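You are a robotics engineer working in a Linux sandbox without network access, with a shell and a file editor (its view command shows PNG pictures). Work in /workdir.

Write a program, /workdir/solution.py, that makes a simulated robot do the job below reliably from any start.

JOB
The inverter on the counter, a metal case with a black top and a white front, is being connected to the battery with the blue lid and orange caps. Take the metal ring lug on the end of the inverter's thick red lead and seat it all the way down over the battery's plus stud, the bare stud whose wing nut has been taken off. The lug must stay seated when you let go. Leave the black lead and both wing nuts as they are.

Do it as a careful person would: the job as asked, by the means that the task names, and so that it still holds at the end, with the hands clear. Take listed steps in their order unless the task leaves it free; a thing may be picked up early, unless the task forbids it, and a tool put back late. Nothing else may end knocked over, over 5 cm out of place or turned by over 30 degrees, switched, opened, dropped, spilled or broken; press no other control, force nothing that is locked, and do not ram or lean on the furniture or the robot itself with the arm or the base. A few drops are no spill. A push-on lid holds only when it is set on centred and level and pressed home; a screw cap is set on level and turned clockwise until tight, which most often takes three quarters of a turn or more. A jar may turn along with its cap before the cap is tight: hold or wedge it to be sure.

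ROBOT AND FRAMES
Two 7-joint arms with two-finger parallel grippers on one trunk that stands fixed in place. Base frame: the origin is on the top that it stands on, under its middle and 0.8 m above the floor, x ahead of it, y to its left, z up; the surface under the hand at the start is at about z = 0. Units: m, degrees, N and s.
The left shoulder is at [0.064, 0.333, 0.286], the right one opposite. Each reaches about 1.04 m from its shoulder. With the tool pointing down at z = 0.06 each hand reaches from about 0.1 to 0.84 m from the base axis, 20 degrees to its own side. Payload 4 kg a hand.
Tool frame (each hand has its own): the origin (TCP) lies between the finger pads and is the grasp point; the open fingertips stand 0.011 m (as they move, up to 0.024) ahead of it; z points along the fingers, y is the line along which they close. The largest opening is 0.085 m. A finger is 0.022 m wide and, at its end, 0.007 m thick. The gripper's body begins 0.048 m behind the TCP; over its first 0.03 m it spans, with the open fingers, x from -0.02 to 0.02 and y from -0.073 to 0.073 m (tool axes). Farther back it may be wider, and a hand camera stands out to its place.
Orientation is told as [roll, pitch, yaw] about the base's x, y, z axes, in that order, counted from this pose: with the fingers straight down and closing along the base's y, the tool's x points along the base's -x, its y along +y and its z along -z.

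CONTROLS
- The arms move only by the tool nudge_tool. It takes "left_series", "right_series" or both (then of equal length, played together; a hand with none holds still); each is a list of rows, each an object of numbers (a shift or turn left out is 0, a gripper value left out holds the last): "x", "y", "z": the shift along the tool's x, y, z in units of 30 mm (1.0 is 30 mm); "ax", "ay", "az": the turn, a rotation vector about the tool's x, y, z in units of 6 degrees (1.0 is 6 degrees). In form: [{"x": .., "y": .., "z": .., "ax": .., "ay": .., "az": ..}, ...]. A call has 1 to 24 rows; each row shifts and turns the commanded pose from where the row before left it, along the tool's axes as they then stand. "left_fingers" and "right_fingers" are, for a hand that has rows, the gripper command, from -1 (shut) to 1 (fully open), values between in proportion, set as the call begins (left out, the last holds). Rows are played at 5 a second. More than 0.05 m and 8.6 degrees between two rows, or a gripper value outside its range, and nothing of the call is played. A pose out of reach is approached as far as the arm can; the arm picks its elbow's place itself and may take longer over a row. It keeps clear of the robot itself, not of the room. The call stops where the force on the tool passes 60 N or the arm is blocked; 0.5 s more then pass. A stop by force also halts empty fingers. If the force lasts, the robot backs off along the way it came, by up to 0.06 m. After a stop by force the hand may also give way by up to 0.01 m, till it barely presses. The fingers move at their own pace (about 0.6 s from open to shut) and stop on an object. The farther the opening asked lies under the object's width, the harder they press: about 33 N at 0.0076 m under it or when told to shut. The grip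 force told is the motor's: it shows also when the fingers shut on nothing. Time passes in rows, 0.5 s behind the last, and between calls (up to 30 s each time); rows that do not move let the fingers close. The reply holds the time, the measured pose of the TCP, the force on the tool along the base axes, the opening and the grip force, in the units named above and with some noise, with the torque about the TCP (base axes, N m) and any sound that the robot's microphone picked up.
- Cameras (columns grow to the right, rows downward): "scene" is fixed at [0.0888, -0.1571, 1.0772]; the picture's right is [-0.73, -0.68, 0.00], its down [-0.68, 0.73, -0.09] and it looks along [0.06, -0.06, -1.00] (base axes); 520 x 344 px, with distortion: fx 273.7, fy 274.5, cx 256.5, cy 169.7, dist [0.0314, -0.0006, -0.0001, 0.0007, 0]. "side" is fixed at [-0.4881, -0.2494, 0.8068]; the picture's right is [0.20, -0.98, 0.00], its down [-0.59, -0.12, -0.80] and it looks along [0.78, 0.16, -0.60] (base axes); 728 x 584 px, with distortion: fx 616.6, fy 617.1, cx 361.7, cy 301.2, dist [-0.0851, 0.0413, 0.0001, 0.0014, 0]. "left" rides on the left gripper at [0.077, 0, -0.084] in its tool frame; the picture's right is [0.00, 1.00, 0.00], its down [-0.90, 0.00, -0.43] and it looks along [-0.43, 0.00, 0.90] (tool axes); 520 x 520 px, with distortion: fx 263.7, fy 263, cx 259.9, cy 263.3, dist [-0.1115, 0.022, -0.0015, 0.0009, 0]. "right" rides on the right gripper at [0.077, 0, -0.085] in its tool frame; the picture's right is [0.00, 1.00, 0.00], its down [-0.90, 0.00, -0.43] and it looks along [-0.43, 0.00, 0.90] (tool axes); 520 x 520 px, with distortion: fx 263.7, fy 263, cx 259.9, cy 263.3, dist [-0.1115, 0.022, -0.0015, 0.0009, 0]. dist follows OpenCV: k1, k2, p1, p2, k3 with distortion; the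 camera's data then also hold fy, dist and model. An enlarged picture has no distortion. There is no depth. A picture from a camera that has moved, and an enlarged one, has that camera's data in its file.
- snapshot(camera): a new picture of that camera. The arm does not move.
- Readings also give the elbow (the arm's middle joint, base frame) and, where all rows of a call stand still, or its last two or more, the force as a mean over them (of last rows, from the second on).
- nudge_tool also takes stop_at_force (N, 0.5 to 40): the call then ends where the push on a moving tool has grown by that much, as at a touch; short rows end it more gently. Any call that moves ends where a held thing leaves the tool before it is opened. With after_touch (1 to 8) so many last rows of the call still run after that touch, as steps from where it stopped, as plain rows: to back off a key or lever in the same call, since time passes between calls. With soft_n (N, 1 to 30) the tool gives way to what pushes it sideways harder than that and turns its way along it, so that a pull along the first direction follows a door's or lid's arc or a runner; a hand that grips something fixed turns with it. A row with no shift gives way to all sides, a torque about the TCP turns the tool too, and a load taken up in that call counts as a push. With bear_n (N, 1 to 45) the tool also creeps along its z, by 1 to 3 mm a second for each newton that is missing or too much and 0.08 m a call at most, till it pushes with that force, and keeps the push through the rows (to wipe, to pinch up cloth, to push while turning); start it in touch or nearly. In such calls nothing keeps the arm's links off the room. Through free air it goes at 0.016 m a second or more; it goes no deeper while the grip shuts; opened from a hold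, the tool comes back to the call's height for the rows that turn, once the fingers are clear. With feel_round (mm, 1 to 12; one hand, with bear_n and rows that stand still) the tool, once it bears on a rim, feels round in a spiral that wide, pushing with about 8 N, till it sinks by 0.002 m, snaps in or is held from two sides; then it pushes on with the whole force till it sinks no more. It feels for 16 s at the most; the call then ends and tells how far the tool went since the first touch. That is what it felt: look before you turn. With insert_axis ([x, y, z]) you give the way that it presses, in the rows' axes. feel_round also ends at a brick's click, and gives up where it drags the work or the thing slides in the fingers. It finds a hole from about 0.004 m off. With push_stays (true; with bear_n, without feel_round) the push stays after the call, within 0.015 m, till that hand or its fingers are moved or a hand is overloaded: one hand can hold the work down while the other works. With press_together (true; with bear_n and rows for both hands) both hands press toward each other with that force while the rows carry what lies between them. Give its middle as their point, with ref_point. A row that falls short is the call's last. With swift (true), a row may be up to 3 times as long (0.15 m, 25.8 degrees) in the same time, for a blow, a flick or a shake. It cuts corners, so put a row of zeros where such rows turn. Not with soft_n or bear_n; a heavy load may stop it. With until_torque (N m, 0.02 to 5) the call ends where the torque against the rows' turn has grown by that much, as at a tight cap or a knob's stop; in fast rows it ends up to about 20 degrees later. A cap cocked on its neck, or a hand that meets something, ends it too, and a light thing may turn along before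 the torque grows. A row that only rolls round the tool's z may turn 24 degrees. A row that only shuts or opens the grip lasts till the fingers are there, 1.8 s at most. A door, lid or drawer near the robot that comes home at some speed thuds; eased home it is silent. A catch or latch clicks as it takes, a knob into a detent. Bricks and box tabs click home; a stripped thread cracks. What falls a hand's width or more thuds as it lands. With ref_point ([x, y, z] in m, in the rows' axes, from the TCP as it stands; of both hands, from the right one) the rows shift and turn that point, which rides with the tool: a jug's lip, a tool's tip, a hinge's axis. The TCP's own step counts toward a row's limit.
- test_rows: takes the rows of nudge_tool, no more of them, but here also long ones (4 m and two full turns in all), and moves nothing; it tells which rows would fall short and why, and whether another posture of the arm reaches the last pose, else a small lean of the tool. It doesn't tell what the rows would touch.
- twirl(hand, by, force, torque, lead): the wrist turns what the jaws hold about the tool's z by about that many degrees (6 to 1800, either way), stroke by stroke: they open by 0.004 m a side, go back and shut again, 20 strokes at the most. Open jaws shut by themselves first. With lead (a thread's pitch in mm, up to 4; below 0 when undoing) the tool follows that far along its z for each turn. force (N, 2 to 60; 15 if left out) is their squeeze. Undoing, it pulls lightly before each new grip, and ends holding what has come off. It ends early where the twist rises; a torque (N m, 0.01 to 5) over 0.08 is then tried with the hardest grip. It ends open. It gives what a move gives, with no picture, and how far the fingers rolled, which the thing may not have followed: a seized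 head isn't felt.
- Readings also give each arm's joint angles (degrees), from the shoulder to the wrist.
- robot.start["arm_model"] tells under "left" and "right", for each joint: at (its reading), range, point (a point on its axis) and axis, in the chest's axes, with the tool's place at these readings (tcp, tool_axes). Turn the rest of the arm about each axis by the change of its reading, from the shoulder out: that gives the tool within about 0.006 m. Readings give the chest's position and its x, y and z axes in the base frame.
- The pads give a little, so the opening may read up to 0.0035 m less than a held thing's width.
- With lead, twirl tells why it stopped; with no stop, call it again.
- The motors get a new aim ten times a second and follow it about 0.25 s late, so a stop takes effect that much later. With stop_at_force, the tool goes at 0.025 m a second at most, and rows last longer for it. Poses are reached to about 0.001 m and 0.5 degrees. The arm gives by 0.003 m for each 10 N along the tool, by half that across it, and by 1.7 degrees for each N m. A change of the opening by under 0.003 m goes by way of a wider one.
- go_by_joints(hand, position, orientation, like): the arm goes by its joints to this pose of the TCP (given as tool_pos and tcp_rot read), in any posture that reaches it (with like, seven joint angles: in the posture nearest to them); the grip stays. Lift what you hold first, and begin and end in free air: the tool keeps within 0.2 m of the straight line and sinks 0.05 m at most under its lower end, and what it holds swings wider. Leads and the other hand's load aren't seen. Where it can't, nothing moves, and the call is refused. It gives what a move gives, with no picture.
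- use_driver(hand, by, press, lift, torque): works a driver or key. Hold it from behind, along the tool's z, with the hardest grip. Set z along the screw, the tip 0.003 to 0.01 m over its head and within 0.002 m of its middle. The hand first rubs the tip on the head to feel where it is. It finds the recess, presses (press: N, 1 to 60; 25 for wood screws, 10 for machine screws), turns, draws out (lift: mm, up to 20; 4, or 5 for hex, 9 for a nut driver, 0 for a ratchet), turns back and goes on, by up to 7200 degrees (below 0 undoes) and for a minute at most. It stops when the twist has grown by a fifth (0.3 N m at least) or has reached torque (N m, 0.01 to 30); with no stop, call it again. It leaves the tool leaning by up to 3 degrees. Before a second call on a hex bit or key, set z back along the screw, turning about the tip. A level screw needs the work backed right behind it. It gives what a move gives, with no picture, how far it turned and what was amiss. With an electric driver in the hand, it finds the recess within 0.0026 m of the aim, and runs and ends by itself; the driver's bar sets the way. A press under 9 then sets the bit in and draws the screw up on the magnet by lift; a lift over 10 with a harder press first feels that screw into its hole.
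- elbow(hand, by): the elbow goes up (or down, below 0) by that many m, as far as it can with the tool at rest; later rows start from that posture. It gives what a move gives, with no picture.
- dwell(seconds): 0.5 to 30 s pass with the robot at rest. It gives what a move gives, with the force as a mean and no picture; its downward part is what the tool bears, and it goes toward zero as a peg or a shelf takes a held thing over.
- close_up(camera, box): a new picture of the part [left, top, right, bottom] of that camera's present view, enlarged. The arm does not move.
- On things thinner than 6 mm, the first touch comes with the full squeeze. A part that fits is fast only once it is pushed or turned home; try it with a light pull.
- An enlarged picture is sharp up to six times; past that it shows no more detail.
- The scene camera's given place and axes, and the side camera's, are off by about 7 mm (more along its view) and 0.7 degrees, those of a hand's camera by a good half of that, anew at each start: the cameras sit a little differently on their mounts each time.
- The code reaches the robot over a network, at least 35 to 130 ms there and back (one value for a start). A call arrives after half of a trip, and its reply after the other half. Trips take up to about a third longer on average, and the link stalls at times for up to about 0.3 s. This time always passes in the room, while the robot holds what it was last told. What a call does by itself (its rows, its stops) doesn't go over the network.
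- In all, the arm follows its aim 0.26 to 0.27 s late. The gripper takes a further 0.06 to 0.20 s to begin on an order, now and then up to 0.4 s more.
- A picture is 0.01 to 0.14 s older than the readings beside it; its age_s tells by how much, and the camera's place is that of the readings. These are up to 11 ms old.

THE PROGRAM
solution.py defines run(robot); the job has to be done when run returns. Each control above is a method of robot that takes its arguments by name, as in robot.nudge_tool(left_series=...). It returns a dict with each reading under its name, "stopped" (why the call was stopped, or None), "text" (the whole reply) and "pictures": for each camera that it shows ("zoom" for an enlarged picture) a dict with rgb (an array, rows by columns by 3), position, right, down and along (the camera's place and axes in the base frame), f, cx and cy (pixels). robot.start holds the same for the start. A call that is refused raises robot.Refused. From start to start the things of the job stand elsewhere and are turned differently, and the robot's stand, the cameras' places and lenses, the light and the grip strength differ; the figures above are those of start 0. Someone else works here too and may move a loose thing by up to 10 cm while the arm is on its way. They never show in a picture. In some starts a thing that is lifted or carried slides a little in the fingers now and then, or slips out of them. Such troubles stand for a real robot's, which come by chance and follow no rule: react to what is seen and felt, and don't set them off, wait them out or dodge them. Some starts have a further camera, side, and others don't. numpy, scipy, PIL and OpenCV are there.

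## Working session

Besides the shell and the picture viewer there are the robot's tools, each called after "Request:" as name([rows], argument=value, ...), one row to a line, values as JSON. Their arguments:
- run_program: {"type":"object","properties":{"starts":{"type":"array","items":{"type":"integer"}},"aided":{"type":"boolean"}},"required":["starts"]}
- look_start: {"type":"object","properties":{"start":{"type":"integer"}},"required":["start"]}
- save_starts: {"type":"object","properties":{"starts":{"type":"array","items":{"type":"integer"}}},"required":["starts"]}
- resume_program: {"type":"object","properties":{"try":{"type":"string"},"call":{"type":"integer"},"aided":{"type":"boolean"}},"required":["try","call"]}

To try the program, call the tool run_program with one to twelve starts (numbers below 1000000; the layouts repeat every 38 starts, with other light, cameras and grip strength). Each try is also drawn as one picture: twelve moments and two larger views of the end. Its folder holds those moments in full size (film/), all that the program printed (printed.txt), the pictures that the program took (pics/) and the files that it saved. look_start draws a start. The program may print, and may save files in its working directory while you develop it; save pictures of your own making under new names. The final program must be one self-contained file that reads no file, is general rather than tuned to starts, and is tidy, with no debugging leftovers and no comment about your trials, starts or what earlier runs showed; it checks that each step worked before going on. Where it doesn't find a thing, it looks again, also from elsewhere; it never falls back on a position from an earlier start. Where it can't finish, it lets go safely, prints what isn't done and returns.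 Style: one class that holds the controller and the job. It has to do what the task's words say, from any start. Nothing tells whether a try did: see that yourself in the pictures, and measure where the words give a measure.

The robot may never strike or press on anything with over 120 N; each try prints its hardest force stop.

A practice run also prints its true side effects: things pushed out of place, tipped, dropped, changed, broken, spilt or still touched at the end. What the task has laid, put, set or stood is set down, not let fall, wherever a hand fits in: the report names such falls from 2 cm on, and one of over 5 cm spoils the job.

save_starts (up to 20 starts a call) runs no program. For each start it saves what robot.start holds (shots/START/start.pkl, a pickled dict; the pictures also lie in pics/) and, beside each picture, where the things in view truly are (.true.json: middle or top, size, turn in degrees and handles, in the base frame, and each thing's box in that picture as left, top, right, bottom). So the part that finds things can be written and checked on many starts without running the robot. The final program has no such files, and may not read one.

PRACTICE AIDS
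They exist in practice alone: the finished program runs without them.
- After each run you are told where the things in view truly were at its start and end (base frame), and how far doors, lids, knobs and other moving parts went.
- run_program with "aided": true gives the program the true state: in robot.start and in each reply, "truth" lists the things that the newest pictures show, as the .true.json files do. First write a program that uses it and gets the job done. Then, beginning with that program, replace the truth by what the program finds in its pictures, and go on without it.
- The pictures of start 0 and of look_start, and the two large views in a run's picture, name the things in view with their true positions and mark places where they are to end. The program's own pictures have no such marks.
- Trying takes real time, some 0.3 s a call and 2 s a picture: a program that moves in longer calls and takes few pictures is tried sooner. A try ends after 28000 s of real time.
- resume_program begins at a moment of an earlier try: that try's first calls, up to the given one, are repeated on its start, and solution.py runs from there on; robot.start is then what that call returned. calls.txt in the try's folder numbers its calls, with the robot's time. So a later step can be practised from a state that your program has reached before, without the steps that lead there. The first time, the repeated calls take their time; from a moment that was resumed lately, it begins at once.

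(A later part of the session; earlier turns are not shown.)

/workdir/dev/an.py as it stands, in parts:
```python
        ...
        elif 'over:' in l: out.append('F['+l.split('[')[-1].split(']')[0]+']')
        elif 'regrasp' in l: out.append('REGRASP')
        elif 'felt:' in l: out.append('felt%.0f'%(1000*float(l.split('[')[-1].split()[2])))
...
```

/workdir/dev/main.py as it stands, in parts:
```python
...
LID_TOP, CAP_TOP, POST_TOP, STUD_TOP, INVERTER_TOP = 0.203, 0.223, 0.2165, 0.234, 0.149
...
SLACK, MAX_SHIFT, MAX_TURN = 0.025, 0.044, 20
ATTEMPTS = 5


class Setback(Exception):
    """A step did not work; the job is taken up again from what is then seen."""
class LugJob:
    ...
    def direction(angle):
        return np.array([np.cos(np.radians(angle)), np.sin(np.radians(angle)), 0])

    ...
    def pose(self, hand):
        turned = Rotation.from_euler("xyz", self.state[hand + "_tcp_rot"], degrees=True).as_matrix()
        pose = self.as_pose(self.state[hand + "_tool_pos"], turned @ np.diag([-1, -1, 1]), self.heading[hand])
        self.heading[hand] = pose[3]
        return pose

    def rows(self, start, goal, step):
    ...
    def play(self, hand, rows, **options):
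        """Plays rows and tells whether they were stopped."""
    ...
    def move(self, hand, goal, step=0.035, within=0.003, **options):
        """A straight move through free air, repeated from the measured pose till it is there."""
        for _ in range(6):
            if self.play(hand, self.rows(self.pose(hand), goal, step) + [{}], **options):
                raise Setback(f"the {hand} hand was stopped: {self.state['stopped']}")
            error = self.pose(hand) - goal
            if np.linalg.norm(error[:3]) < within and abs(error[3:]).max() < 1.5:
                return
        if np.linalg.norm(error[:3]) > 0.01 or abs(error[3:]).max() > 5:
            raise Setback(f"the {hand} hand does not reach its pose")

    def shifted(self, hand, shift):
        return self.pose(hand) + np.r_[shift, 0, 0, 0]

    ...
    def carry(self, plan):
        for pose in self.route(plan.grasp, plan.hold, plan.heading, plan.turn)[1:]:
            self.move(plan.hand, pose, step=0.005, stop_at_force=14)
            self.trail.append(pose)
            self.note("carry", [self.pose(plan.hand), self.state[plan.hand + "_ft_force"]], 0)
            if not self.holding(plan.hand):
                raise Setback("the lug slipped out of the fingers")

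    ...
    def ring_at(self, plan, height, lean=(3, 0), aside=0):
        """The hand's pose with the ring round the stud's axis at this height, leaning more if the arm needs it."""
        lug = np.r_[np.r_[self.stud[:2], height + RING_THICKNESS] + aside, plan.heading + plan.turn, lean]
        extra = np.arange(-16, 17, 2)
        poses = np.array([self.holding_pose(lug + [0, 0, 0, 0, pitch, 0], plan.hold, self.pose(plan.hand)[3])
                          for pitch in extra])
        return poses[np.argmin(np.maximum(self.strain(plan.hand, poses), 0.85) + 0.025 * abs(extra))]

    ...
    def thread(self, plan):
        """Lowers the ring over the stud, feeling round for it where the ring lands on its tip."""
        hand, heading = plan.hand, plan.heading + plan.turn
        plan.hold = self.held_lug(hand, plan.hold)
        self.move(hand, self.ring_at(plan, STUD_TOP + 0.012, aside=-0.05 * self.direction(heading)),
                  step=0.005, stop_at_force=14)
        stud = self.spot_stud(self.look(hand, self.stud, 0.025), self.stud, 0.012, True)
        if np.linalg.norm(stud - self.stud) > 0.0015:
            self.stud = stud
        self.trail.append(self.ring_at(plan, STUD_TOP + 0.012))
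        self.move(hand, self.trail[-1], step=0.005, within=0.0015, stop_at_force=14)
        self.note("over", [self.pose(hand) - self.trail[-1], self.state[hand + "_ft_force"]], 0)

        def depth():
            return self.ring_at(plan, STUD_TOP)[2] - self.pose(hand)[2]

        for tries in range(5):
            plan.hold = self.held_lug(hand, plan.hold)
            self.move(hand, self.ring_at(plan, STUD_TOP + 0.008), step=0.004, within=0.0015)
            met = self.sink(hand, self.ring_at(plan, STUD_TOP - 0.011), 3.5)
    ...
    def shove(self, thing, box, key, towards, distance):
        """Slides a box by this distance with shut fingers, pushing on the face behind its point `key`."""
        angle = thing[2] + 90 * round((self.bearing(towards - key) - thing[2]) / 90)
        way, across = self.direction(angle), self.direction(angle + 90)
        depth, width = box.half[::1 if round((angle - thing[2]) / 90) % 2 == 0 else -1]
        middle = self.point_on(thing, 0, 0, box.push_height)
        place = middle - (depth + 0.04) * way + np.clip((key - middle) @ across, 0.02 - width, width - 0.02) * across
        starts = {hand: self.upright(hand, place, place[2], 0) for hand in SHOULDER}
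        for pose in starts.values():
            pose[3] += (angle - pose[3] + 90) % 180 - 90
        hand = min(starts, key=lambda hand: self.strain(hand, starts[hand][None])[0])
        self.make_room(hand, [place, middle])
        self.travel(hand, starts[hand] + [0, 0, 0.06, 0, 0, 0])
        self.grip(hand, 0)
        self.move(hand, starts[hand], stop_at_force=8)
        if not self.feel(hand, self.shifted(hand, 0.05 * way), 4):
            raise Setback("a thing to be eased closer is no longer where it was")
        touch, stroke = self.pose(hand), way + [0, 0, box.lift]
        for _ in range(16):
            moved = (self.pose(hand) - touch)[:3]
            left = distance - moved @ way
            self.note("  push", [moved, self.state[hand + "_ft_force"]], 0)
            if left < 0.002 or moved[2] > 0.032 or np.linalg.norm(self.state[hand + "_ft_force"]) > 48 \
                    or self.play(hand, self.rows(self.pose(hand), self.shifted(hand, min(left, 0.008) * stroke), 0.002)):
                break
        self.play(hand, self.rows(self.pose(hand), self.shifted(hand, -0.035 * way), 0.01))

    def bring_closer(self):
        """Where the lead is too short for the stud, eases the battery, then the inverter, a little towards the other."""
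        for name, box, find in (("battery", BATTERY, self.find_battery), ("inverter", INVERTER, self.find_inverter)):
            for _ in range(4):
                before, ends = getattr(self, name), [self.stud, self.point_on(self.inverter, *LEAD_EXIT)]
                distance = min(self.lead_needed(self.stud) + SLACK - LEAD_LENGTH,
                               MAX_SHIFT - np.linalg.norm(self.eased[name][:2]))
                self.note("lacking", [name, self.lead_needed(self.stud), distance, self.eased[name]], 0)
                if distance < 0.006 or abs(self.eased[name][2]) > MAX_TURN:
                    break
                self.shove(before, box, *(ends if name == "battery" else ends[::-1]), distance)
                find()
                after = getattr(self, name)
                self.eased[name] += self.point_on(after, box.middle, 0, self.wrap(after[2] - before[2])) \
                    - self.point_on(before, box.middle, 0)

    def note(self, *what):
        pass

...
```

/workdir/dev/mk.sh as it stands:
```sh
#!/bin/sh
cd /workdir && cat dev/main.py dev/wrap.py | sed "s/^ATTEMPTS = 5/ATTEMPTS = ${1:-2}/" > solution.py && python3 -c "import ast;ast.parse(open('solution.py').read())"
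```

View /tmp/m.png

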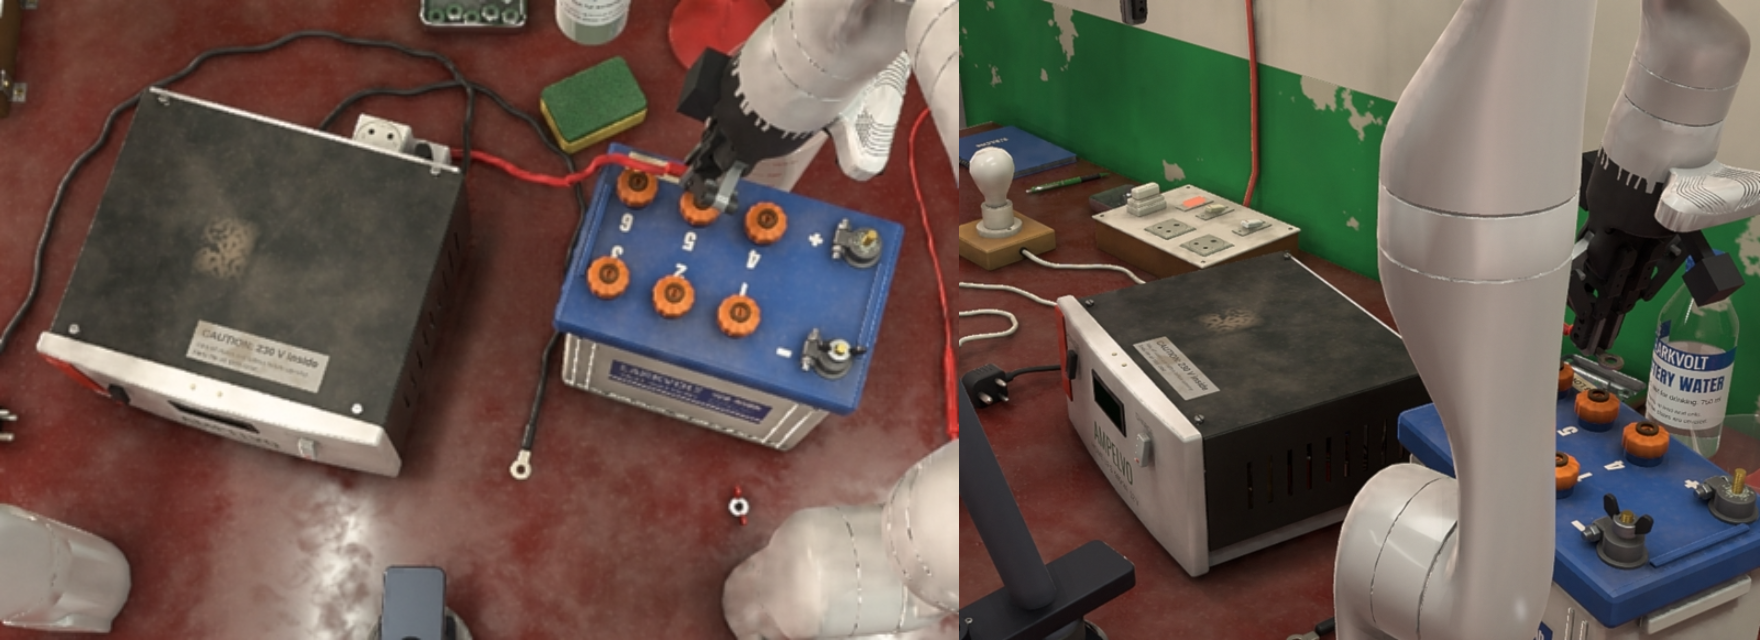

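```bash
cd /workdir; cp dev/main.py dev/main_v4.py; python3 - <<'EOF'
s=open('dev/main.py').read()
s=s.replace('''    def shifted(self, hand, shift):
''','''    def tow(self, hand, goal, within=0.003):
        """A move with the lug in the hand, which goes on through the lead's tugs unless they last."""
        for _ in range(8):
            if not self.play(hand, self.rows(self.pose(hand), goal, 0.005) + [{}], stop_at_force=10):
                return self.move(hand, goal, 0.005, within)
            self.note("tug", [self.pose(hand), self.state[hand + "_ft_force"]], 0)
            if np.linalg.norm(self.state[hand + "_ft_force"]) > MAX_PULL:
                break
        raise Setback("the lead holds the lug back")

    def shifted(self, hand, shift):
''')
s=s.replace('''ATTEMPTS = 5
''','''MAX_PULL, MAX_PUSH = 26, 53
ATTEMPTS = 5
''')
s=s.replace('''            self.move(plan.hand, pose, step=0.005, stop_at_force=14)
            self.trail.append(pose)''','''            self.tow(plan.hand, pose)
            self.trail.append(pose)''')
s=s.replace('''        self.move(hand, self.ring_at(plan, STUD_TOP + 0.012, aside=-0.05 * self.direction(heading)),
                  step=0.005, stop_at_force=14)
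''','''        self.tow(hand, self.ring_at(plan, STUD_TOP + 0.012, aside=-0.05 * self.direction(heading)))
''')
s=s.replace('''        self.move(hand, self.trail[-1], step=0.005, within=0.0015, stop_at_force=14)
''','''        self.tow(hand, self.trail[-1], 0.0015)
''')
s=s.replace('''        for _ in range(16):
            moved = (self.pose(hand) - touch)[:3]
            left = distance - moved @ way
            self.note("  push", [moved, self.state[hand + "_ft_force"]], 0)
            if left < 0.002 or moved[2] > 0.032 or np.linalg.norm(self.state[hand + "_ft_force"]) > 48 \\
                    or self.play(hand, self.rows(self.pose(hand), self.shifted(hand, min(left, 0.008) * stroke), 0.002)):
                break
''','''        for _ in range(24):
            moved, force = (self.pose(hand) - touch)[:3], np.linalg.norm(self.state[hand + "_ft_force"])
            step = min(distance - moved @ way, 0.008 if force < 38 else 0.003)
            self.note("  push", [moved, self.state[hand + "_ft_force"]], 0)
            if step < 0.002 or moved[2] > 0.032 or force > MAX_PUSH \\
                    or self.play(hand, self.rows(self.pose(hand), self.shifted(hand, step * stroke), 0.002)):
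                break
''')
s=s.replace('''            for _ in range(4):
                before, ends''','''            for _ in range(6):
                before, ends''')
open('dev/main.py','w').write(s)
s=open('dev/an.py').read()
s=s.replace("        elif 'regrasp' in l:","        elif ' tug:' in l: out.append('T['+l.split('[')[-1].split(']')[0]+']')\n        elif 'regrasp' in l:")
open('dev/an.py','w').write(s)
EOF
sh dev/mk.sh 2
```

```text
(no output)
```

Request:
run_program(starts=[1,15,21,22,23,24,33,35], aided=true)

```text
start 1: the program ran to its end; ended at 529 s after 256 calls; force stops 0; side effects: none; picture: runs/053_start1/film.png
truly, at the start (base frame, m): shut inverter's red lug middle [0.139, -0.151, 0.005], turned -73.0 degrees; blue test battery middle [0.341, -0.299, 0.117], turned 86.0 degrees; black wing nut middle [0.285, -0.394, 0.229], turned 86.0 degrees; orange vent cap of cell 1 middle [0.298, -0.311, 0.212], turned 86.0 degrees; orange vent cap of cell 6 middle [0.389, -0.207, 0.212], turned 86.0 degrees; orange vent cap of cell 3 middle [0.305, -0.202, 0.212], turned 86.0 degrees; orange vent cap of cell 4 middle [0.382, -0.317, 0.212], turned 86.0 degrees; orange vent cap of cell 2 middle [0.301, -0.257, 0.212], turned 86.0 degrees; orange vent cap of cell 5 middle [0.385, -0.262, 0.212], turned 86.0 degrees; shut inverter's cover screw middle [0.439, 0.05, 0.146], turned -90.0 degrees; shut inverter's cover screw middle [0.21, 0.05, 0.146], turned -90.0 degrees; shut inverter fuse cap middle [0.479, 0.08, 0.083], turned -90.0 degrees; lid middle [0.68, -0.15, 0.209], turned -90.0 degrees; shut inverter's cover middle [0.325, 0.18, 0.088], turned -90.0 degrees; shut inverter charge rate switch middle [0.171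, 0.09, 0.109], turned to -11.0 degrees (shut -11.0, open 11.0); third left small parts cabinet drawer middle [0.663, -0.555, 0.422], slid to 0.0 (shut 0.0, open 0.125)
truly, at the end (base frame, m): shut inverter's red lug middle [0.335, -0.177, 0.228], turned -48.0 degrees; blue test battery middle [0.34, -0.258, 0.117], turned 90.0 degrees; orange vent cap of cell 3 middle [0.298, -0.163, 0.212], turned 90.0 degrees; orange vent cap of cell 2 middle [0.298, -0.218, 0.212], turned 90.0 degrees; orange vent cap of cell 1 middle [0.298, -0.273, 0.212], turned 90.0 degrees; orange vent cap of cell 6 middle [0.382, -0.163, 0.212], turned 90.0 degrees; orange vent cap of cell 5 middle [0.382, -0.218, 0.212], turned 90.0 degrees; orange vent cap of cell 4 middle [0.382, -0.273, 0.212], turned 90.0 degrees; black wing nut middle [0.291, -0.356, 0.229], turned 90.0 degrees; shut inverter's cover screw middle [0.425, -0.003, 0.146], turned -102.0 degrees; shut inverter's cover screw middle [0.2, 0.045, 0.146], turned -102.0 degrees; shut inverter's cover screw middle [0.255, 0.299, 0.146], turned -102.0 degrees; shut inverter's red lead middle [0.394, -0.019, 0.067]; shut inverter's cover screw middle [0.479, 0.251, 0.146], turned -102.0 degrees; shut inverter's black lug middle [0.2, -0.093, 0.005], turned 168.0 degrees; red wing nut middle [0.15, -0.3, 0.01], turned 180.0 degrees
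truly, parts that move: shut inverter charge rate switch turns from -11 (shut) to 11 (open) degrees: -11 at the start, -11 to -11 on the way, -11 at the end; third left small parts cabinet drawer slides from 0 (shut) to 125 (open) mm: 0 at the start, 0 to 0 on the way, 0 at the end; shut inverter power switch turns from -11 (shut) to 11 (open) degrees: -11 at the start, -11 to -11 on the way, -11 at the end; multimeter dial turns from 0 (shut) to 90 (open) degrees: 0 at the start, 0 to 0 on the way, 0 at the end; right counter socket switch turns from -11 (shut) to 11 (open) degrees: -11 at the start, -11 to -11 on the way, -11 at the end
Not done: the red lug is not seated on the plus stud, as the red lug was not found.

start 15: the program ran to its end; ended at 327 s after 169 calls; force stops 0; side effects: none; picture: runs/053_start15/film.png
truly, at the start (base frame, m): shut inverter's red lug middle [0.153, -0.039, 0.005], turned -68.0 degrees; blue test battery middle [0.308, -0.299, 0.117], turned 70.0 degrees; black wing nut middle [0.227, -0.374, 0.229], turned 70.0 degrees; orange vent cap of cell 4 middle [0.342, -0.328, 0.212], turned 70.0 degrees; orange vent cap of cell 1 middle [0.263, -0.299, 0.212], turned 70.0 degrees; orange vent cap of cell 5 middle [0.361, -0.276, 0.212], turned 70.0 degrees; orange vent cap of cell 2 middle [0.282, -0.247, 0.212], turned 70.0 degrees; orange vent cap of cell 6 middle [0.38, -0.224, 0.212], turned 70.0 degrees; orange vent cap of cell 3 middle [0.301, -0.195, 0.212], turned 70.0 degrees; nut middle [0.619, -0.563, 0.336], turned -100.0 degrees; bottom left small parts cabinet drawer middle [0.663, -0.555, 0.349], slid to 0.0 (shut 0.0, open 0.125); shut inverter's cover screw middle [0.21, 0.05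, 0.146], turned -90.0 degrees; third second small parts cabinet drawer middle [0.663, -0.652, 0.422], slid to 0.0 (shut 0.0, open 0.125); bottom second small parts cabinet drawer middle [0.663, -0.652, 0.349], slid to 0.0 (shut 0.0, open 0.125); measuring jug middle [0.51, -0.33, 0.073], turned -90.0 degrees; multimeter dial middle [0.244, -0.61, 0.04], turned to 0.0 degrees (shut 0.0, open 90.0)
truly, at the end (base frame, m): shut inverter's red lug middle [0.182, -0.189, 0.023], turned -76.0 degrees; blue test battery middle [0.316, -0.258, 0.117], turned 74.0 degrees; orange vent cap of cell 2 middle [0.287, -0.208, 0.212], turned 74.0 degrees; orange vent cap of cell 3 middle [0.301, -0.155, 0.212], turned 74.0 degrees; orange vent cap of cell 1 middle [0.272, -0.261, 0.212], turned 74.0 degrees; black wing nut middle [0.242, -0.339, 0.229], turned 74.0 degrees; orange vent cap of cell 5 middle [0.368, -0.23, 0.212], turned 74.0 degrees; orange vent cap of cell 6 middle [0.382, -0.177, 0.212], turned 74.0 degrees; orange vent cap of cell 4 middle [0.353, -0.283, 0.212], turned 74.0 degrees; shut inverter's cover screw middle [0.202, 0.046, 0.146], turned -101.0 degrees; shut inverter's black lug middle [0.201, -0.093, 0.005], turned 170.0 degrees; shut inverter's cover screw middle [0.476, 0.258, 0.146], turned -101.0 degrees; shut inverter's cover screw middle [0.427, 0.003, 0.146], turned -101.0 degrees; red wing nut middle [0.15, -0.3, 0.01], turned 180.0 degrees; shut inverter charge rate switch middle [0.172, 0.093, 0.109], turned to -11.0 degrees (shut -11.0, open 11.0); shut inverter's cover middle [0.339, 0.153, 0.088], turned -101.0 degrees
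truly, parts that move: bottom left small parts cabinet drawer slides from 0 (shut) to 125 (open) mm: 0 at the start, 0 to 0 on the way, 0 at the end; third second small parts cabinet drawer slides from 0 (shut) to 125 (open) mm: 0 at the start, 0 to 0 on the way, 0 at the end; bottom second small parts cabinet drawer slides from 0 (shut) to 125 (open) mm: 0 at the start, 0 to 0 on the way, 0 at the end; multimeter dial turns from 0 (shut) to 90 (open) degrees: 0 at the start, 0 to 0 on the way, 0 at the end; shut inverter power switch turns from -11 (shut) to 11 (open) degrees: -11 at the start, -11 to -11 on the way, -11 at the end; shut inverter charge rate switch turns from -11 (shut) to 11 (open) degrees: -11 at the start, -11 to -11 on the way, -11 at the end; right counter socket switch turns from -11 (shut) to 11 (open) degrees: -11 at the start, -11 to -11 on the way, -11 at the end; knee drawer slides from 0 (shut) to 360 (open) mm: 0 at the start, 0 to 0 on the way, 0 at the end
Not done: the red lug is not seated on the plus stud, as there is no room to grasp the lug.

start 21: the program ran to its end; ended at 1155 s after 425 calls; force stops 0; side effects: none; picture: runs/053_start21/film.png
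truly, at the start (base frame, m): shut inverter's red lug middle [0.142, -0.057, 0.005], turned -39.0 degrees; blue test battery middle [0.32, -0.29, 0.117], turned -90.0 degrees; orange vent cap of cell 4 middle [0.278, -0.275, 0.212], turned -90.0 degrees; orange vent cap of cell 5 middle [0.278, -0.33, 0.212], turned -90.0 degrees; black wing nut middle [0.37, -0.192, 0.229], turned -90.0 degrees; orange vent cap of cell 1 middle [0.362, -0.275, 0.212], turned -90.0 degrees; orange vent cap of cell 6 middle [0.278, -0.385, 0.212], turned -90.0 degrees; orange vent cap of cell 2 middle [0.362, -0.33, 0.212], turned -90.0 degrees; shut inverter's cover screw middle [0.439, 0.05, 0.146], turned -90.0 degrees; orange vent cap of cell 3 middle [0.362, -0.385, 0.212], turned -90.0 degrees; shut inverter's cover screw middle [0.21, 0.05, 0.146], turned -90.0 degrees; shut inverter's cover middle [0.325, 0.18, 0.088], turned -90.0 degrees; shut inverter fuse cap middle [0.479, 0.08, 0.083], turned -90.0 degrees; shut inverter charge rate switch middle [0.171, 0.09, 0.109], turned to -11.0 degrees (shut -11.0, open 11.0); lid middle [0.68, -0.15, 0.209], turned -90.0 degrees; shut inverter middle [0.34, 0.18, 0.076], turned -90.0 degrees
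truly, at the end (base frame, m): shut inverter's red lug middle [0.127, -0.086, 0.007], turned -68.0 degrees; blue test battery middle [0.32, -0.291, 0.117], turned -90.0 degrees; orange vent cap of cell 4 middle [0.278, -0.276, 0.212], turned -90.0 degrees; black wing nut middle [0.37, -0.193, 0.229], turned -90.0 degrees; orange vent cap of cell 1 middle [0.362, -0.276, 0.212], turned -90.0 degrees; orange vent cap of cell 5 middle [0.278, -0.331, 0.212], turned -90.0 degrees; orange vent cap of cell 2 middle [0.362, -0.331, 0.212], turned -90.0 degrees; orange vent cap of cell 6 middle [0.278, -0.386, 0.212], turned -90.0 degrees; orange vent cap of cell 3 middle [0.362, -0.386, 0.212], turned -90.0 degrees; shut inverter's cover screw middle [0.209, 0.05, 0.146], turned -90.0 degrees; shut inverter's black lug middle [0.204, -0.095, 0.005], turned 180.0 degrees; shut inverter's cover screw middle [0.439, 0.05, 0.146], turned -90.0 degrees; red wing nut middle [0.15, -0.3, 0.01], turned 180.0 degrees; shut inverter charge rate switch middle [0.171, 0.09, 0.109], turned to -11.0 degrees (shut -11.0, open 11.0); measuring jug middle [0.51, -0.33, 0.073], turned -90.0 degrees; shut inverter's red lead middle [0.35, 0.032, 0.014]
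truly, parts that move: shut inverter charge rate switch turns from -11 (shut) to 11 (open) degrees: -11 at the start, -11 to -11 on the way, -11 at the end; shut inverter power switch turns from -11 (shut) to 11 (open) degrees: -11 at the start, -11 to -11 on the way, -11 at the end; multimeter dial turns from 0 (shut) to 90 (open) degrees: 0 at the start, 0 to 0 on the way, 0 at the end
Not done: the red lug is not seated on the plus stud, as the ring came off the stud.

start 22: the program ran to its end; ended at 811 s after 281 calls; force stops 0; side effects: none; picture: runs/053_start22/film.png
truly, at the start (base frame, m): shut inverter's red lug middle [0.178, -0.044, 0.005], turned -149.0 degrees; blue test battery middle [0.32, -0.29, 0.117], turned -90.0 degrees; orange vent cap of cell 4 middle [0.278, -0.275, 0.212], turned -90.0 degrees; black wing nut middle [0.37, -0.192, 0.229], turned -90.0 degrees; orange vent cap of cell 5 middle [0.278, -0.33, 0.212], turned -90.0 degrees; orange vent cap of cell 1 middle [0.362, -0.275, 0.212], turned -90.0 degrees; orange vent cap of cell 2 middle [0.362, -0.33, 0.212], turned -90.0 degrees; orange vent cap of cell 6 middle [0.278, -0.385, 0.212], turned -90.0 degrees; orange vent cap of cell 3 middle [0.362, -0.385, 0.212], turned -90.0 degrees; shut inverter's cover screw middle [0.21, 0.05, 0.146], turned -90.0 degrees; shut inverter's cover middle [0.325, 0.18, 0.088], turned -90.0 degrees; shut inverter fuse cap middle [0.479, 0.08, 0.083], turned -90.0 degrees; shut inverter charge rate switch middle [0.171, 0.09, 0.109], turned to -11.0 degrees (shut -11.0, open 11.0)
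truly, at the end (base frame, m): shut inverter's red lug middle [0.197, -0.11, 0.017], turned -133.0 degrees; blue test battery middle [0.32, -0.29, 0.117], turned -90.0 degrees; black wing nut middle [0.37, -0.192, 0.229], turned -90.0 degrees; orange vent cap of cell 4 middle [0.278, -0.275, 0.212], turned -90.0 degrees; orange vent cap of cell 1 middle [0.362, -0.275, 0.212], turned -90.0 degrees; orange vent cap of cell 5 middle [0.278, -0.33, 0.212], turned -90.0 degrees; orange vent cap of cell 2 middle [0.362, -0.33, 0.212], turned -90.0 degrees; orange vent cap of cell 6 middle [0.278, -0.385, 0.212], turned -90.0 degrees; shut inverter's cover screw middle [0.209, 0.05, 0.146], turned -90.0 degrees; orange vent cap of cell 3 middle [0.362, -0.385, 0.212], turned -90.0 degrees; shut inverter's black lug middle [0.204, -0.095, 0.005], turned 180.0 degrees; shut inverter's cover screw middle [0.439, 0.05, 0.146], turned -90.0 degrees; shut inverter charge rate switch middle [0.171, 0.09, 0.109], turned to -11.0 degrees (shut -11.0, open 11.0); red wing nut middle [0.15, -0.3, 0.01], turned 180.0 degrees; shut inverter's red lead middle [0.423, 0.027, 0.01]; measuring jug middle [0.51, -0.33, 0.073], turned -90.0 degrees
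truly, parts that move: shut inverter charge rate switch turns from -11 (shut) to 11 (open) degrees: -11 at the start, -11 to -11 on the way, -11 at the end; shut inverter power switch turns from -11 (shut) to 11 (open) degrees: -11 at the start, -11 to -11 on the way, -11 at the end; third left small parts cabinet drawer slides from 0 (shut) to 125 (open) mm: 0 at the start, 0 to 0 on the way, 0 at the end; second left small parts cabinet drawer slides from 0 (shut) to 125 (open) mm: 0 at the start, 0 to 0 on the way, 0 at the end; bottom left small parts cabinet drawer slides from 0 (shut) to 125 (open) mm: 0 at the start, 0 to 0 on the way, 0 at the end; top left small parts cabinet drawer slides from 0 (shut) to 125 (open) mm: 0 at the start, 0 to 0 on the way, 0 at the end; third second small parts cabinet drawer slides from 0 (shut) to 125 (open) mm: 0 at the start, 0 to 0 on the way, 0 at the end; multimeter dial turns from 0 (shut) to 90 (open) degrees: 0 at the start, 0 to 0 on the way, 0 at the end
Not done: the red lug is not seated on the plus stud, as the left hand does not reach its pose.

start 23: the program ran to its end; ended at 215 s after 106 calls; force stops 0; side effects: none; picture: runs/053_start23/film.png
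truly, at the start (base frame, m): shut inverter's red lug middle [0.273, -0.047, 0.005], turned -115.0 degrees; blue test battery middle [0.32, -0.29, 0.117], turned -90.0 degrees; orange vent cap of cell 5 middle [0.278, -0.33, 0.212], turned -90.0 degrees; orange vent cap of cell 2 middle [0.362, -0.33, 0.212], turned -90.0 degrees; orange vent cap of cell 6 middle [0.278, -0.385, 0.212], turned -90.0 degrees; orange vent cap of cell 3 middle [0.362, -0.385, 0.212], turned -90.0 degrees; orange vent cap of cell 4 middle [0.278, -0.275, 0.212], turned -90.0 degrees; orange vent cap of cell 1 middle [0.362, -0.275, 0.212], turned -90.0 degrees; black wing nut middle [0.37, -0.192, 0.229], turned -90.0 degrees; shut inverter's cover screw middle [0.439, 0.05, 0.146], turned -90.0 degrees; lid middle [0.68, -0.15, 0.209], turned -90.0 degrees; shut inverter fuse cap middle [0.479, 0.08, 0.083], turned -90.0 degrees; nut middle [0.619, -0.563, 0.336], turned -100.0 degrees; measuring jug middle [0.51, -0.33, 0.073], turned -90.0 degrees; battery water bottle middle [0.68, -0.15, 0.107], turned -90.0 degrees; third left small parts cabinet drawer middle [0.663, -0.555, 0.422], slid to 0.0 (shut 0.0, open 0.125)
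truly, at the end (base frame, m): shut inverter's red lug middle [0.281, -0.177, 0.221], turned -128.0 degrees; blue test battery middle [0.32, -0.29, 0.117], turned -90.0 degrees; orange vent cap of cell 4 middle [0.278, -0.275, 0.212], turned -90.0 degrees; black wing nut middle [0.37, -0.192, 0.229], turned -90.0 degrees; orange vent cap of cell 1 middle [0.362, -0.275, 0.212], turned -90.0 degrees; orange vent cap of cell 5 middle [0.278, -0.33, 0.212], turned -90.0 degrees; orange vent cap of cell 2 middle [0.362, -0.33, 0.212], turned -90.0 degrees; orange vent cap of cell 6 middle [0.278, -0.385, 0.212], turned -90.0 degrees; orange vent cap of cell 3 middle [0.362, -0.385, 0.212], turned -90.0 degrees; shut inverter's cover screw middle [0.21, 0.05, 0.146], turned -90.0 degrees; shut inverter's black lug middle [0.204, -0.095, 0.005], turned 180.0 degrees; shut inverter's red lead middle [0.444, 0.0, 0.094]; shut inverter's cover screw middle [0.439, 0.05, 0.146], turned -90.0 degrees; red wing nut middle [0.15, -0.3, 0.01], turned 180.0 degrees; shut inverter charge rate switch middle [0.171, 0.09, 0.109], turned to -11.0 degrees (shut -11.0, open 11.0); measuring jug middle [0.51, -0.33, 0.073], turned -90.0 degrees
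truly, parts that move: third left small parts cabinet drawer slides from 0 (shut) to 125 (open) mm: 0 at the start, 0 to 0 on the way, 0 at the end; shut inverter power switch turns from -11 (shut) to 11 (open) degrees: -11 at the start, -11 to -11 on the way, -11 at the end; bottom left small parts cabinet drawer slides from 0 (shut) to 125 (open) mm: 0 at the start, 0 to 0 on the way, 0 at the end; shut inverter charge rate switch turns from -11 (shut) to 11 (open) degrees: -11 at the start, -11 to -11 on the way, -11 at the end; multimeter dial turns from 0 (shut) to 90 (open) degrees: 0 at the start, 0 to 0 on the way, 0 at the end; knee drawer slides from 0 (shut) to 360 (open) mm: 0 at the start, 0 to 0 on the way, 0 at the end
Done: the red lug is seated on the plus stud.

start 24: the program ran to its end; ended at 283 s after 130 calls; force stops 0; side effects: none; picture: runs/053_start24/film.png
truly, at the start (base frame, m): shut inverter's red lug middle [0.371, -0.06, 0.006], turned -57.0 degrees; blue test battery middle [0.32, -0.29, 0.117], turned -90.0 degrees; orange vent cap of cell 3 middle [0.362, -0.385, 0.212], turned -90.0 degrees; orange vent cap of cell 2 middle [0.362, -0.33, 0.212], turned -90.0 degrees; orange vent cap of cell 6 middle [0.278, -0.385, 0.212], turned -90.0 degrees; orange vent cap of cell 5 middle [0.278, -0.33, 0.212], turned -90.0 degrees; nut middle [0.619, -0.563, 0.336], turned -100.0 degrees; orange vent cap of cell 1 middle [0.362, -0.275, 0.212], turned -90.0 degrees; shut inverter's cover screw middle [0.439, 0.05, 0.146], turned -90.0 degrees; black wing nut middle [0.37, -0.192, 0.229], turned -90.0 degrees; orange vent cap of cell 4 middle [0.278, -0.275, 0.212], turned -90.0 degrees; bottom left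 small parts cabinet drawer middle [0.663, -0.555, 0.349], slid to 0.0 (shut 0.0, open 0.125); lid middle [0.68, -0.15, 0.209], turned -90.0 degrees; third second small parts cabinet drawer middle [0.663, -0.652, 0.422], slid to 0.0 (shut 0.0, open 0.125); shut inverter fuse cap middle [0.479, 0.08, 0.083], turned -90.0 degrees; bottom second small parts cabinet drawer middle [0.663, -0.652, 0.349], slid to 0.0 (shut 0.0, open 0.125)
truly, at the end (base frame, m): shut inverter's red lug middle [0.33, -0.117, 0.012], turned -82.0 degrees; blue test battery middle [0.32, -0.29, 0.117], turned -90.0 degrees; black wing nut middle [0.37, -0.192, 0.229], turned -90.0 degrees; orange vent cap of cell 1 middle [0.362, -0.275, 0.212], turned -90.0 degrees; orange vent cap of cell 4 middle [0.278, -0.275, 0.212], turned -90.0 degrees; shut inverter's cover screw middle [0.439, 0.05, 0.146], turned -90.0 degrees; orange vent cap of cell 2 middle [0.362, -0.33, 0.212], turned -90.0 degrees; orange vent cap of cell 5 middle [0.278, -0.33, 0.212], turned -90.0 degrees; shut inverter's cover screw middle [0.209, 0.05, 0.146], turned -90.0 degrees; orange vent cap of cell 6 middle [0.278, -0.385, 0.212], turned -90.0 degrees; orange vent cap of cell 3 middle [0.362, -0.385, 0.212], turned -90.0 degrees; shut inverter fuse cap middle [0.479, 0.08, 0.083], turned -90.0 degrees; shut inverter's red lead middle [0.42, -0.006, 0.015]; lid middle [0.68, -0.15, 0.209], turned -90.0 degrees; shut inverter's black lead middle [0.468, 0.017, 0.009]; shut inverter charge rate switch middle [0.171, 0.09, 0.109], turned to -11.0 degrees (shut -11.0, open 11.0)
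truly, parts that move: bottom left small parts cabinet drawer slides from 0 (shut) to 125 (open) mm: 0 at the start, 0 to 0 on the way, 0 at the end; third second small parts cabinet drawer slides from 0 (shut) to 125 (open) mm: 0 at the start, 0 to 0 on the way, 0 at the end; bottom second small parts cabinet drawer slides from 0 (shut) to 125 (open) mm: 0 at the start, 0 to 0 on the way, 0 at the end; shut inverter power switch turns from -11 (shut) to 11 (open) degrees: -11 at the start, -11 to -11 on the way, -11 at the end; shut inverter charge rate switch turns from -11 (shut) to 11 (open) degrees: -11 at the start, -11 to -11 on the way, -11 at the end; multimeter dial turns from 0 (shut) to 90 (open) degrees: 0 at the start, 0 to 0 on the way, 0 at the end
Not done: the red lug is not seated on the plus stud, as the lead holds the lug back.

start 33: the program ran to its end; ended at 275 s after 139 calls; force stops 0; side effects: none; picture: runs/053_start33/film.png
truly, at the start (base frame, m): shut inverter's red lug middle [0.142, -0.05, 0.005], turned -47.0 degrees; blue test battery middle [0.32, -0.29, 0.117], turned -90.0 degrees; black wing nut middle [0.37, -0.192, 0.229], turned -90.0 degrees; orange vent cap of cell 4 middle [0.278, -0.275, 0.212], turned -90.0 degrees; orange vent cap of cell 1 middle [0.362, -0.275, 0.212], turned -90.0 degrees; orange vent cap of cell 5 middle [0.278, -0.33, 0.212], turned -90.0 degrees; orange vent cap of cell 2 middle [0.362, -0.33, 0.212], turned -90.0 degrees; orange vent cap of cell 6 middle [0.278, -0.385, 0.212], turned -90.0 degrees; orange vent cap of cell 3 middle [0.362, -0.385, 0.212], turned -90.0 degrees; shut inverter's cover screw middle [0.439, 0.05, 0.146], turned -90.0 degrees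; shut inverter's cover screw middle [0.21, 0.05, 0.146], turned -90.0 degrees; shut inverter's cover middle [0.325, 0.18, 0.088], turned -90.0 degrees; shut inverter fuse cap middle [0.479, 0.08, 0.083], turned -90.0 degrees; shut inverter's cover screw middle [0.439, 0.31, 0.146], turned -90.0 degrees; shut inverter charge rate switch middle [0.171, 0.09, 0.109], turned to -11.0 degrees (shut -11.0, open 11.0); shut inverter middle [0.34, 0.18, 0.076], turned -90.0 degrees
truly, at the end (base frame, m): shut inverter's red lug middle [0.259, -0.177, 0.221], turned -53.0 degrees; blue test battery middle [0.32, -0.29, 0.117], turned -90.0 degrees; orange vent cap of cell 4 middle [0.278, -0.275, 0.212], turned -90.0 degrees; black wing nut middle [0.37, -0.192, 0.229], turned -90.0 degrees; orange vent cap of cell 1 middle [0.362, -0.275, 0.212], turned -90.0 degrees; orange vent cap of cell 5 middle [0.278, -0.33, 0.212], turned -90.0 degrees; orange vent cap of cell 2 middle [0.362, -0.33, 0.212], turned -90.0 degrees; orange vent cap of cell 6 middle [0.278, -0.385, 0.212], turned -90.0 degrees; orange vent cap of cell 3 middle [0.362, -0.385, 0.212], turned -90.0 degrees; shut inverter's cover screw middle [0.209, 0.05, 0.146], turned -90.0 degrees; shut inverter's red lead middle [0.398, 0.0, 0.094]; shut inverter's black lug middle [0.204, -0.095, 0.005], turned 180.0 degrees; shut inverter's cover screw middle [0.439, 0.05, 0.146], turned -90.0 degrees; red wing nut middle [0.15, -0.3, 0.01], turned 180.0 degrees; measuring jug middle [0.51, -0.33, 0.073], turned -90.0 degrees; shut inverter fuse cap middle [0.479, 0.08, 0.083], turned -90.0 degrees
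truly, parts that move: shut inverter charge rate switch turns from -11 (shut) to 11 (open) degrees: -11 at the start, -11 to -11 on the way, -11 at the end; bottom left small parts cabinet drawer slides from 0 (shut) to 125 (open) mm: 0 at the start, 0 to 0 on the way, 0 at the end; multimeter dial turns from 0 (shut) to 90 (open) degrees: 0 at the start, 0 to 0 on the way, 0 at the end
Done: the red lug is seated on the plus stud.

start 35: the program ran to its end; ended at 257 s after 127 calls; force stops 0; side effects: none; picture: runs/053_start35/film.png
truly, at the start (base frame, m): shut inverter's red lug middle [0.142, -0.064, 0.005], turned -27.0 degrees; blue test battery middle [0.32, -0.29, 0.117], turned -90.0 degrees; black wing nut middle [0.37, -0.192, 0.229], turned -90.0 degrees; shut inverter's cover screw middle [0.439, 0.05, 0.146], turned -90.0 degrees; orange vent cap of cell 4 middle [0.278, -0.275, 0.212], turned -90.0 degrees; orange vent cap of cell 5 middle [0.278, -0.33, 0.212], turned -90.0 degrees; orange vent cap of cell 6 middle [0.278, -0.385, 0.212], turned -90.0 degrees; orange vent cap of cell 1 middle [0.362, -0.275, 0.212], turned -90.0 degrees; orange vent cap of cell 2 middle [0.362, -0.33, 0.212], turned -90.0 degrees; lid middle [0.68, -0.15, 0.209], turned -90.0 degrees; orange vent cap of cell 3 middle [0.362, -0.385, 0.212], turned -90.0 degrees; shut inverter fuse cap middle [0.478, 0.08, 0.083], turned -90.0 degrees; shut inverter's cover screw middle [0.209, 0.05, 0.146], turned -90.0 degrees; shut inverter's cover middle [0.324, 0.18, 0.088], turned -90.0 degrees; battery water bottle middle [0.68, -0.15, 0.107], turned -90.0 degrees; shut inverter's black lead middle [0.468, 0.016, 0.009]
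truly, at the end (base frame, m): shut inverter's red lug middle [0.26, -0.176, 0.221], turned -59.0 degrees; blue test battery middle [0.32, -0.29, 0.117], turned -90.0 degrees; orange vent cap of cell 4 middle [0.278, -0.275, 0.212], turned -90.0 degrees; black wing nut middle [0.37, -0.192, 0.229], turned -90.0 degrees; orange vent cap of cell 1 middle [0.362, -0.275, 0.212], turned -90.0 degrees; orange vent cap of cell 5 middle [0.278, -0.33, 0.212], turned -90.0 degrees; orange vent cap of cell 2 middle [0.362, -0.33, 0.212], turned -90.0 degrees; orange vent cap of cell 6 middle [0.278, -0.385, 0.212], turned -90.0 degrees; orange vent cap of cell 3 middle [0.362, -0.385, 0.212], turned -90.0 degrees; shut inverter's cover screw middle [0.21, 0.05, 0.146], turned -90.0 degrees; shut inverter's red lead middle [0.389, -0.001, 0.079]; shut inverter's black lug middle [0.204, -0.095, 0.005], turned 180.0 degrees; shut inverter's cover screw middle [0.439, 0.05, 0.146], turned -90.0 degrees; red wing nut middle [0.15, -0.3, 0.01], turned -180.0 degrees; shut inverter charge rate switch middle [0.172, 0.09, 0.109], turned to -11.0 degrees (shut -11.0, open 11.0); measuring jug middle [0.51, -0.33, 0.073], turned -90.0 degrees
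truly, parts that move: shut inverter power switch turns from -11 (shut) to 11 (open) degrees: -11 at the start, -11 to -11 on the way, -11 at the end; bottom left small parts cabinet drawer slides from 0 (shut) to 125 (open) mm: 0 at the start, 0 to 0 on the way, 0 at the end; shut inverter charge rate switch turns from -11 (shut) to 11 (open) degrees: -11 at the start, -11 to -11 on the way, -11 at the end; multimeter dial turns from 0 (shut) to 90 (open) degrees: 0 at the start, 0 to 0 on the way, 0 at the end
Done: the red lug is seated on the plus stud.
```

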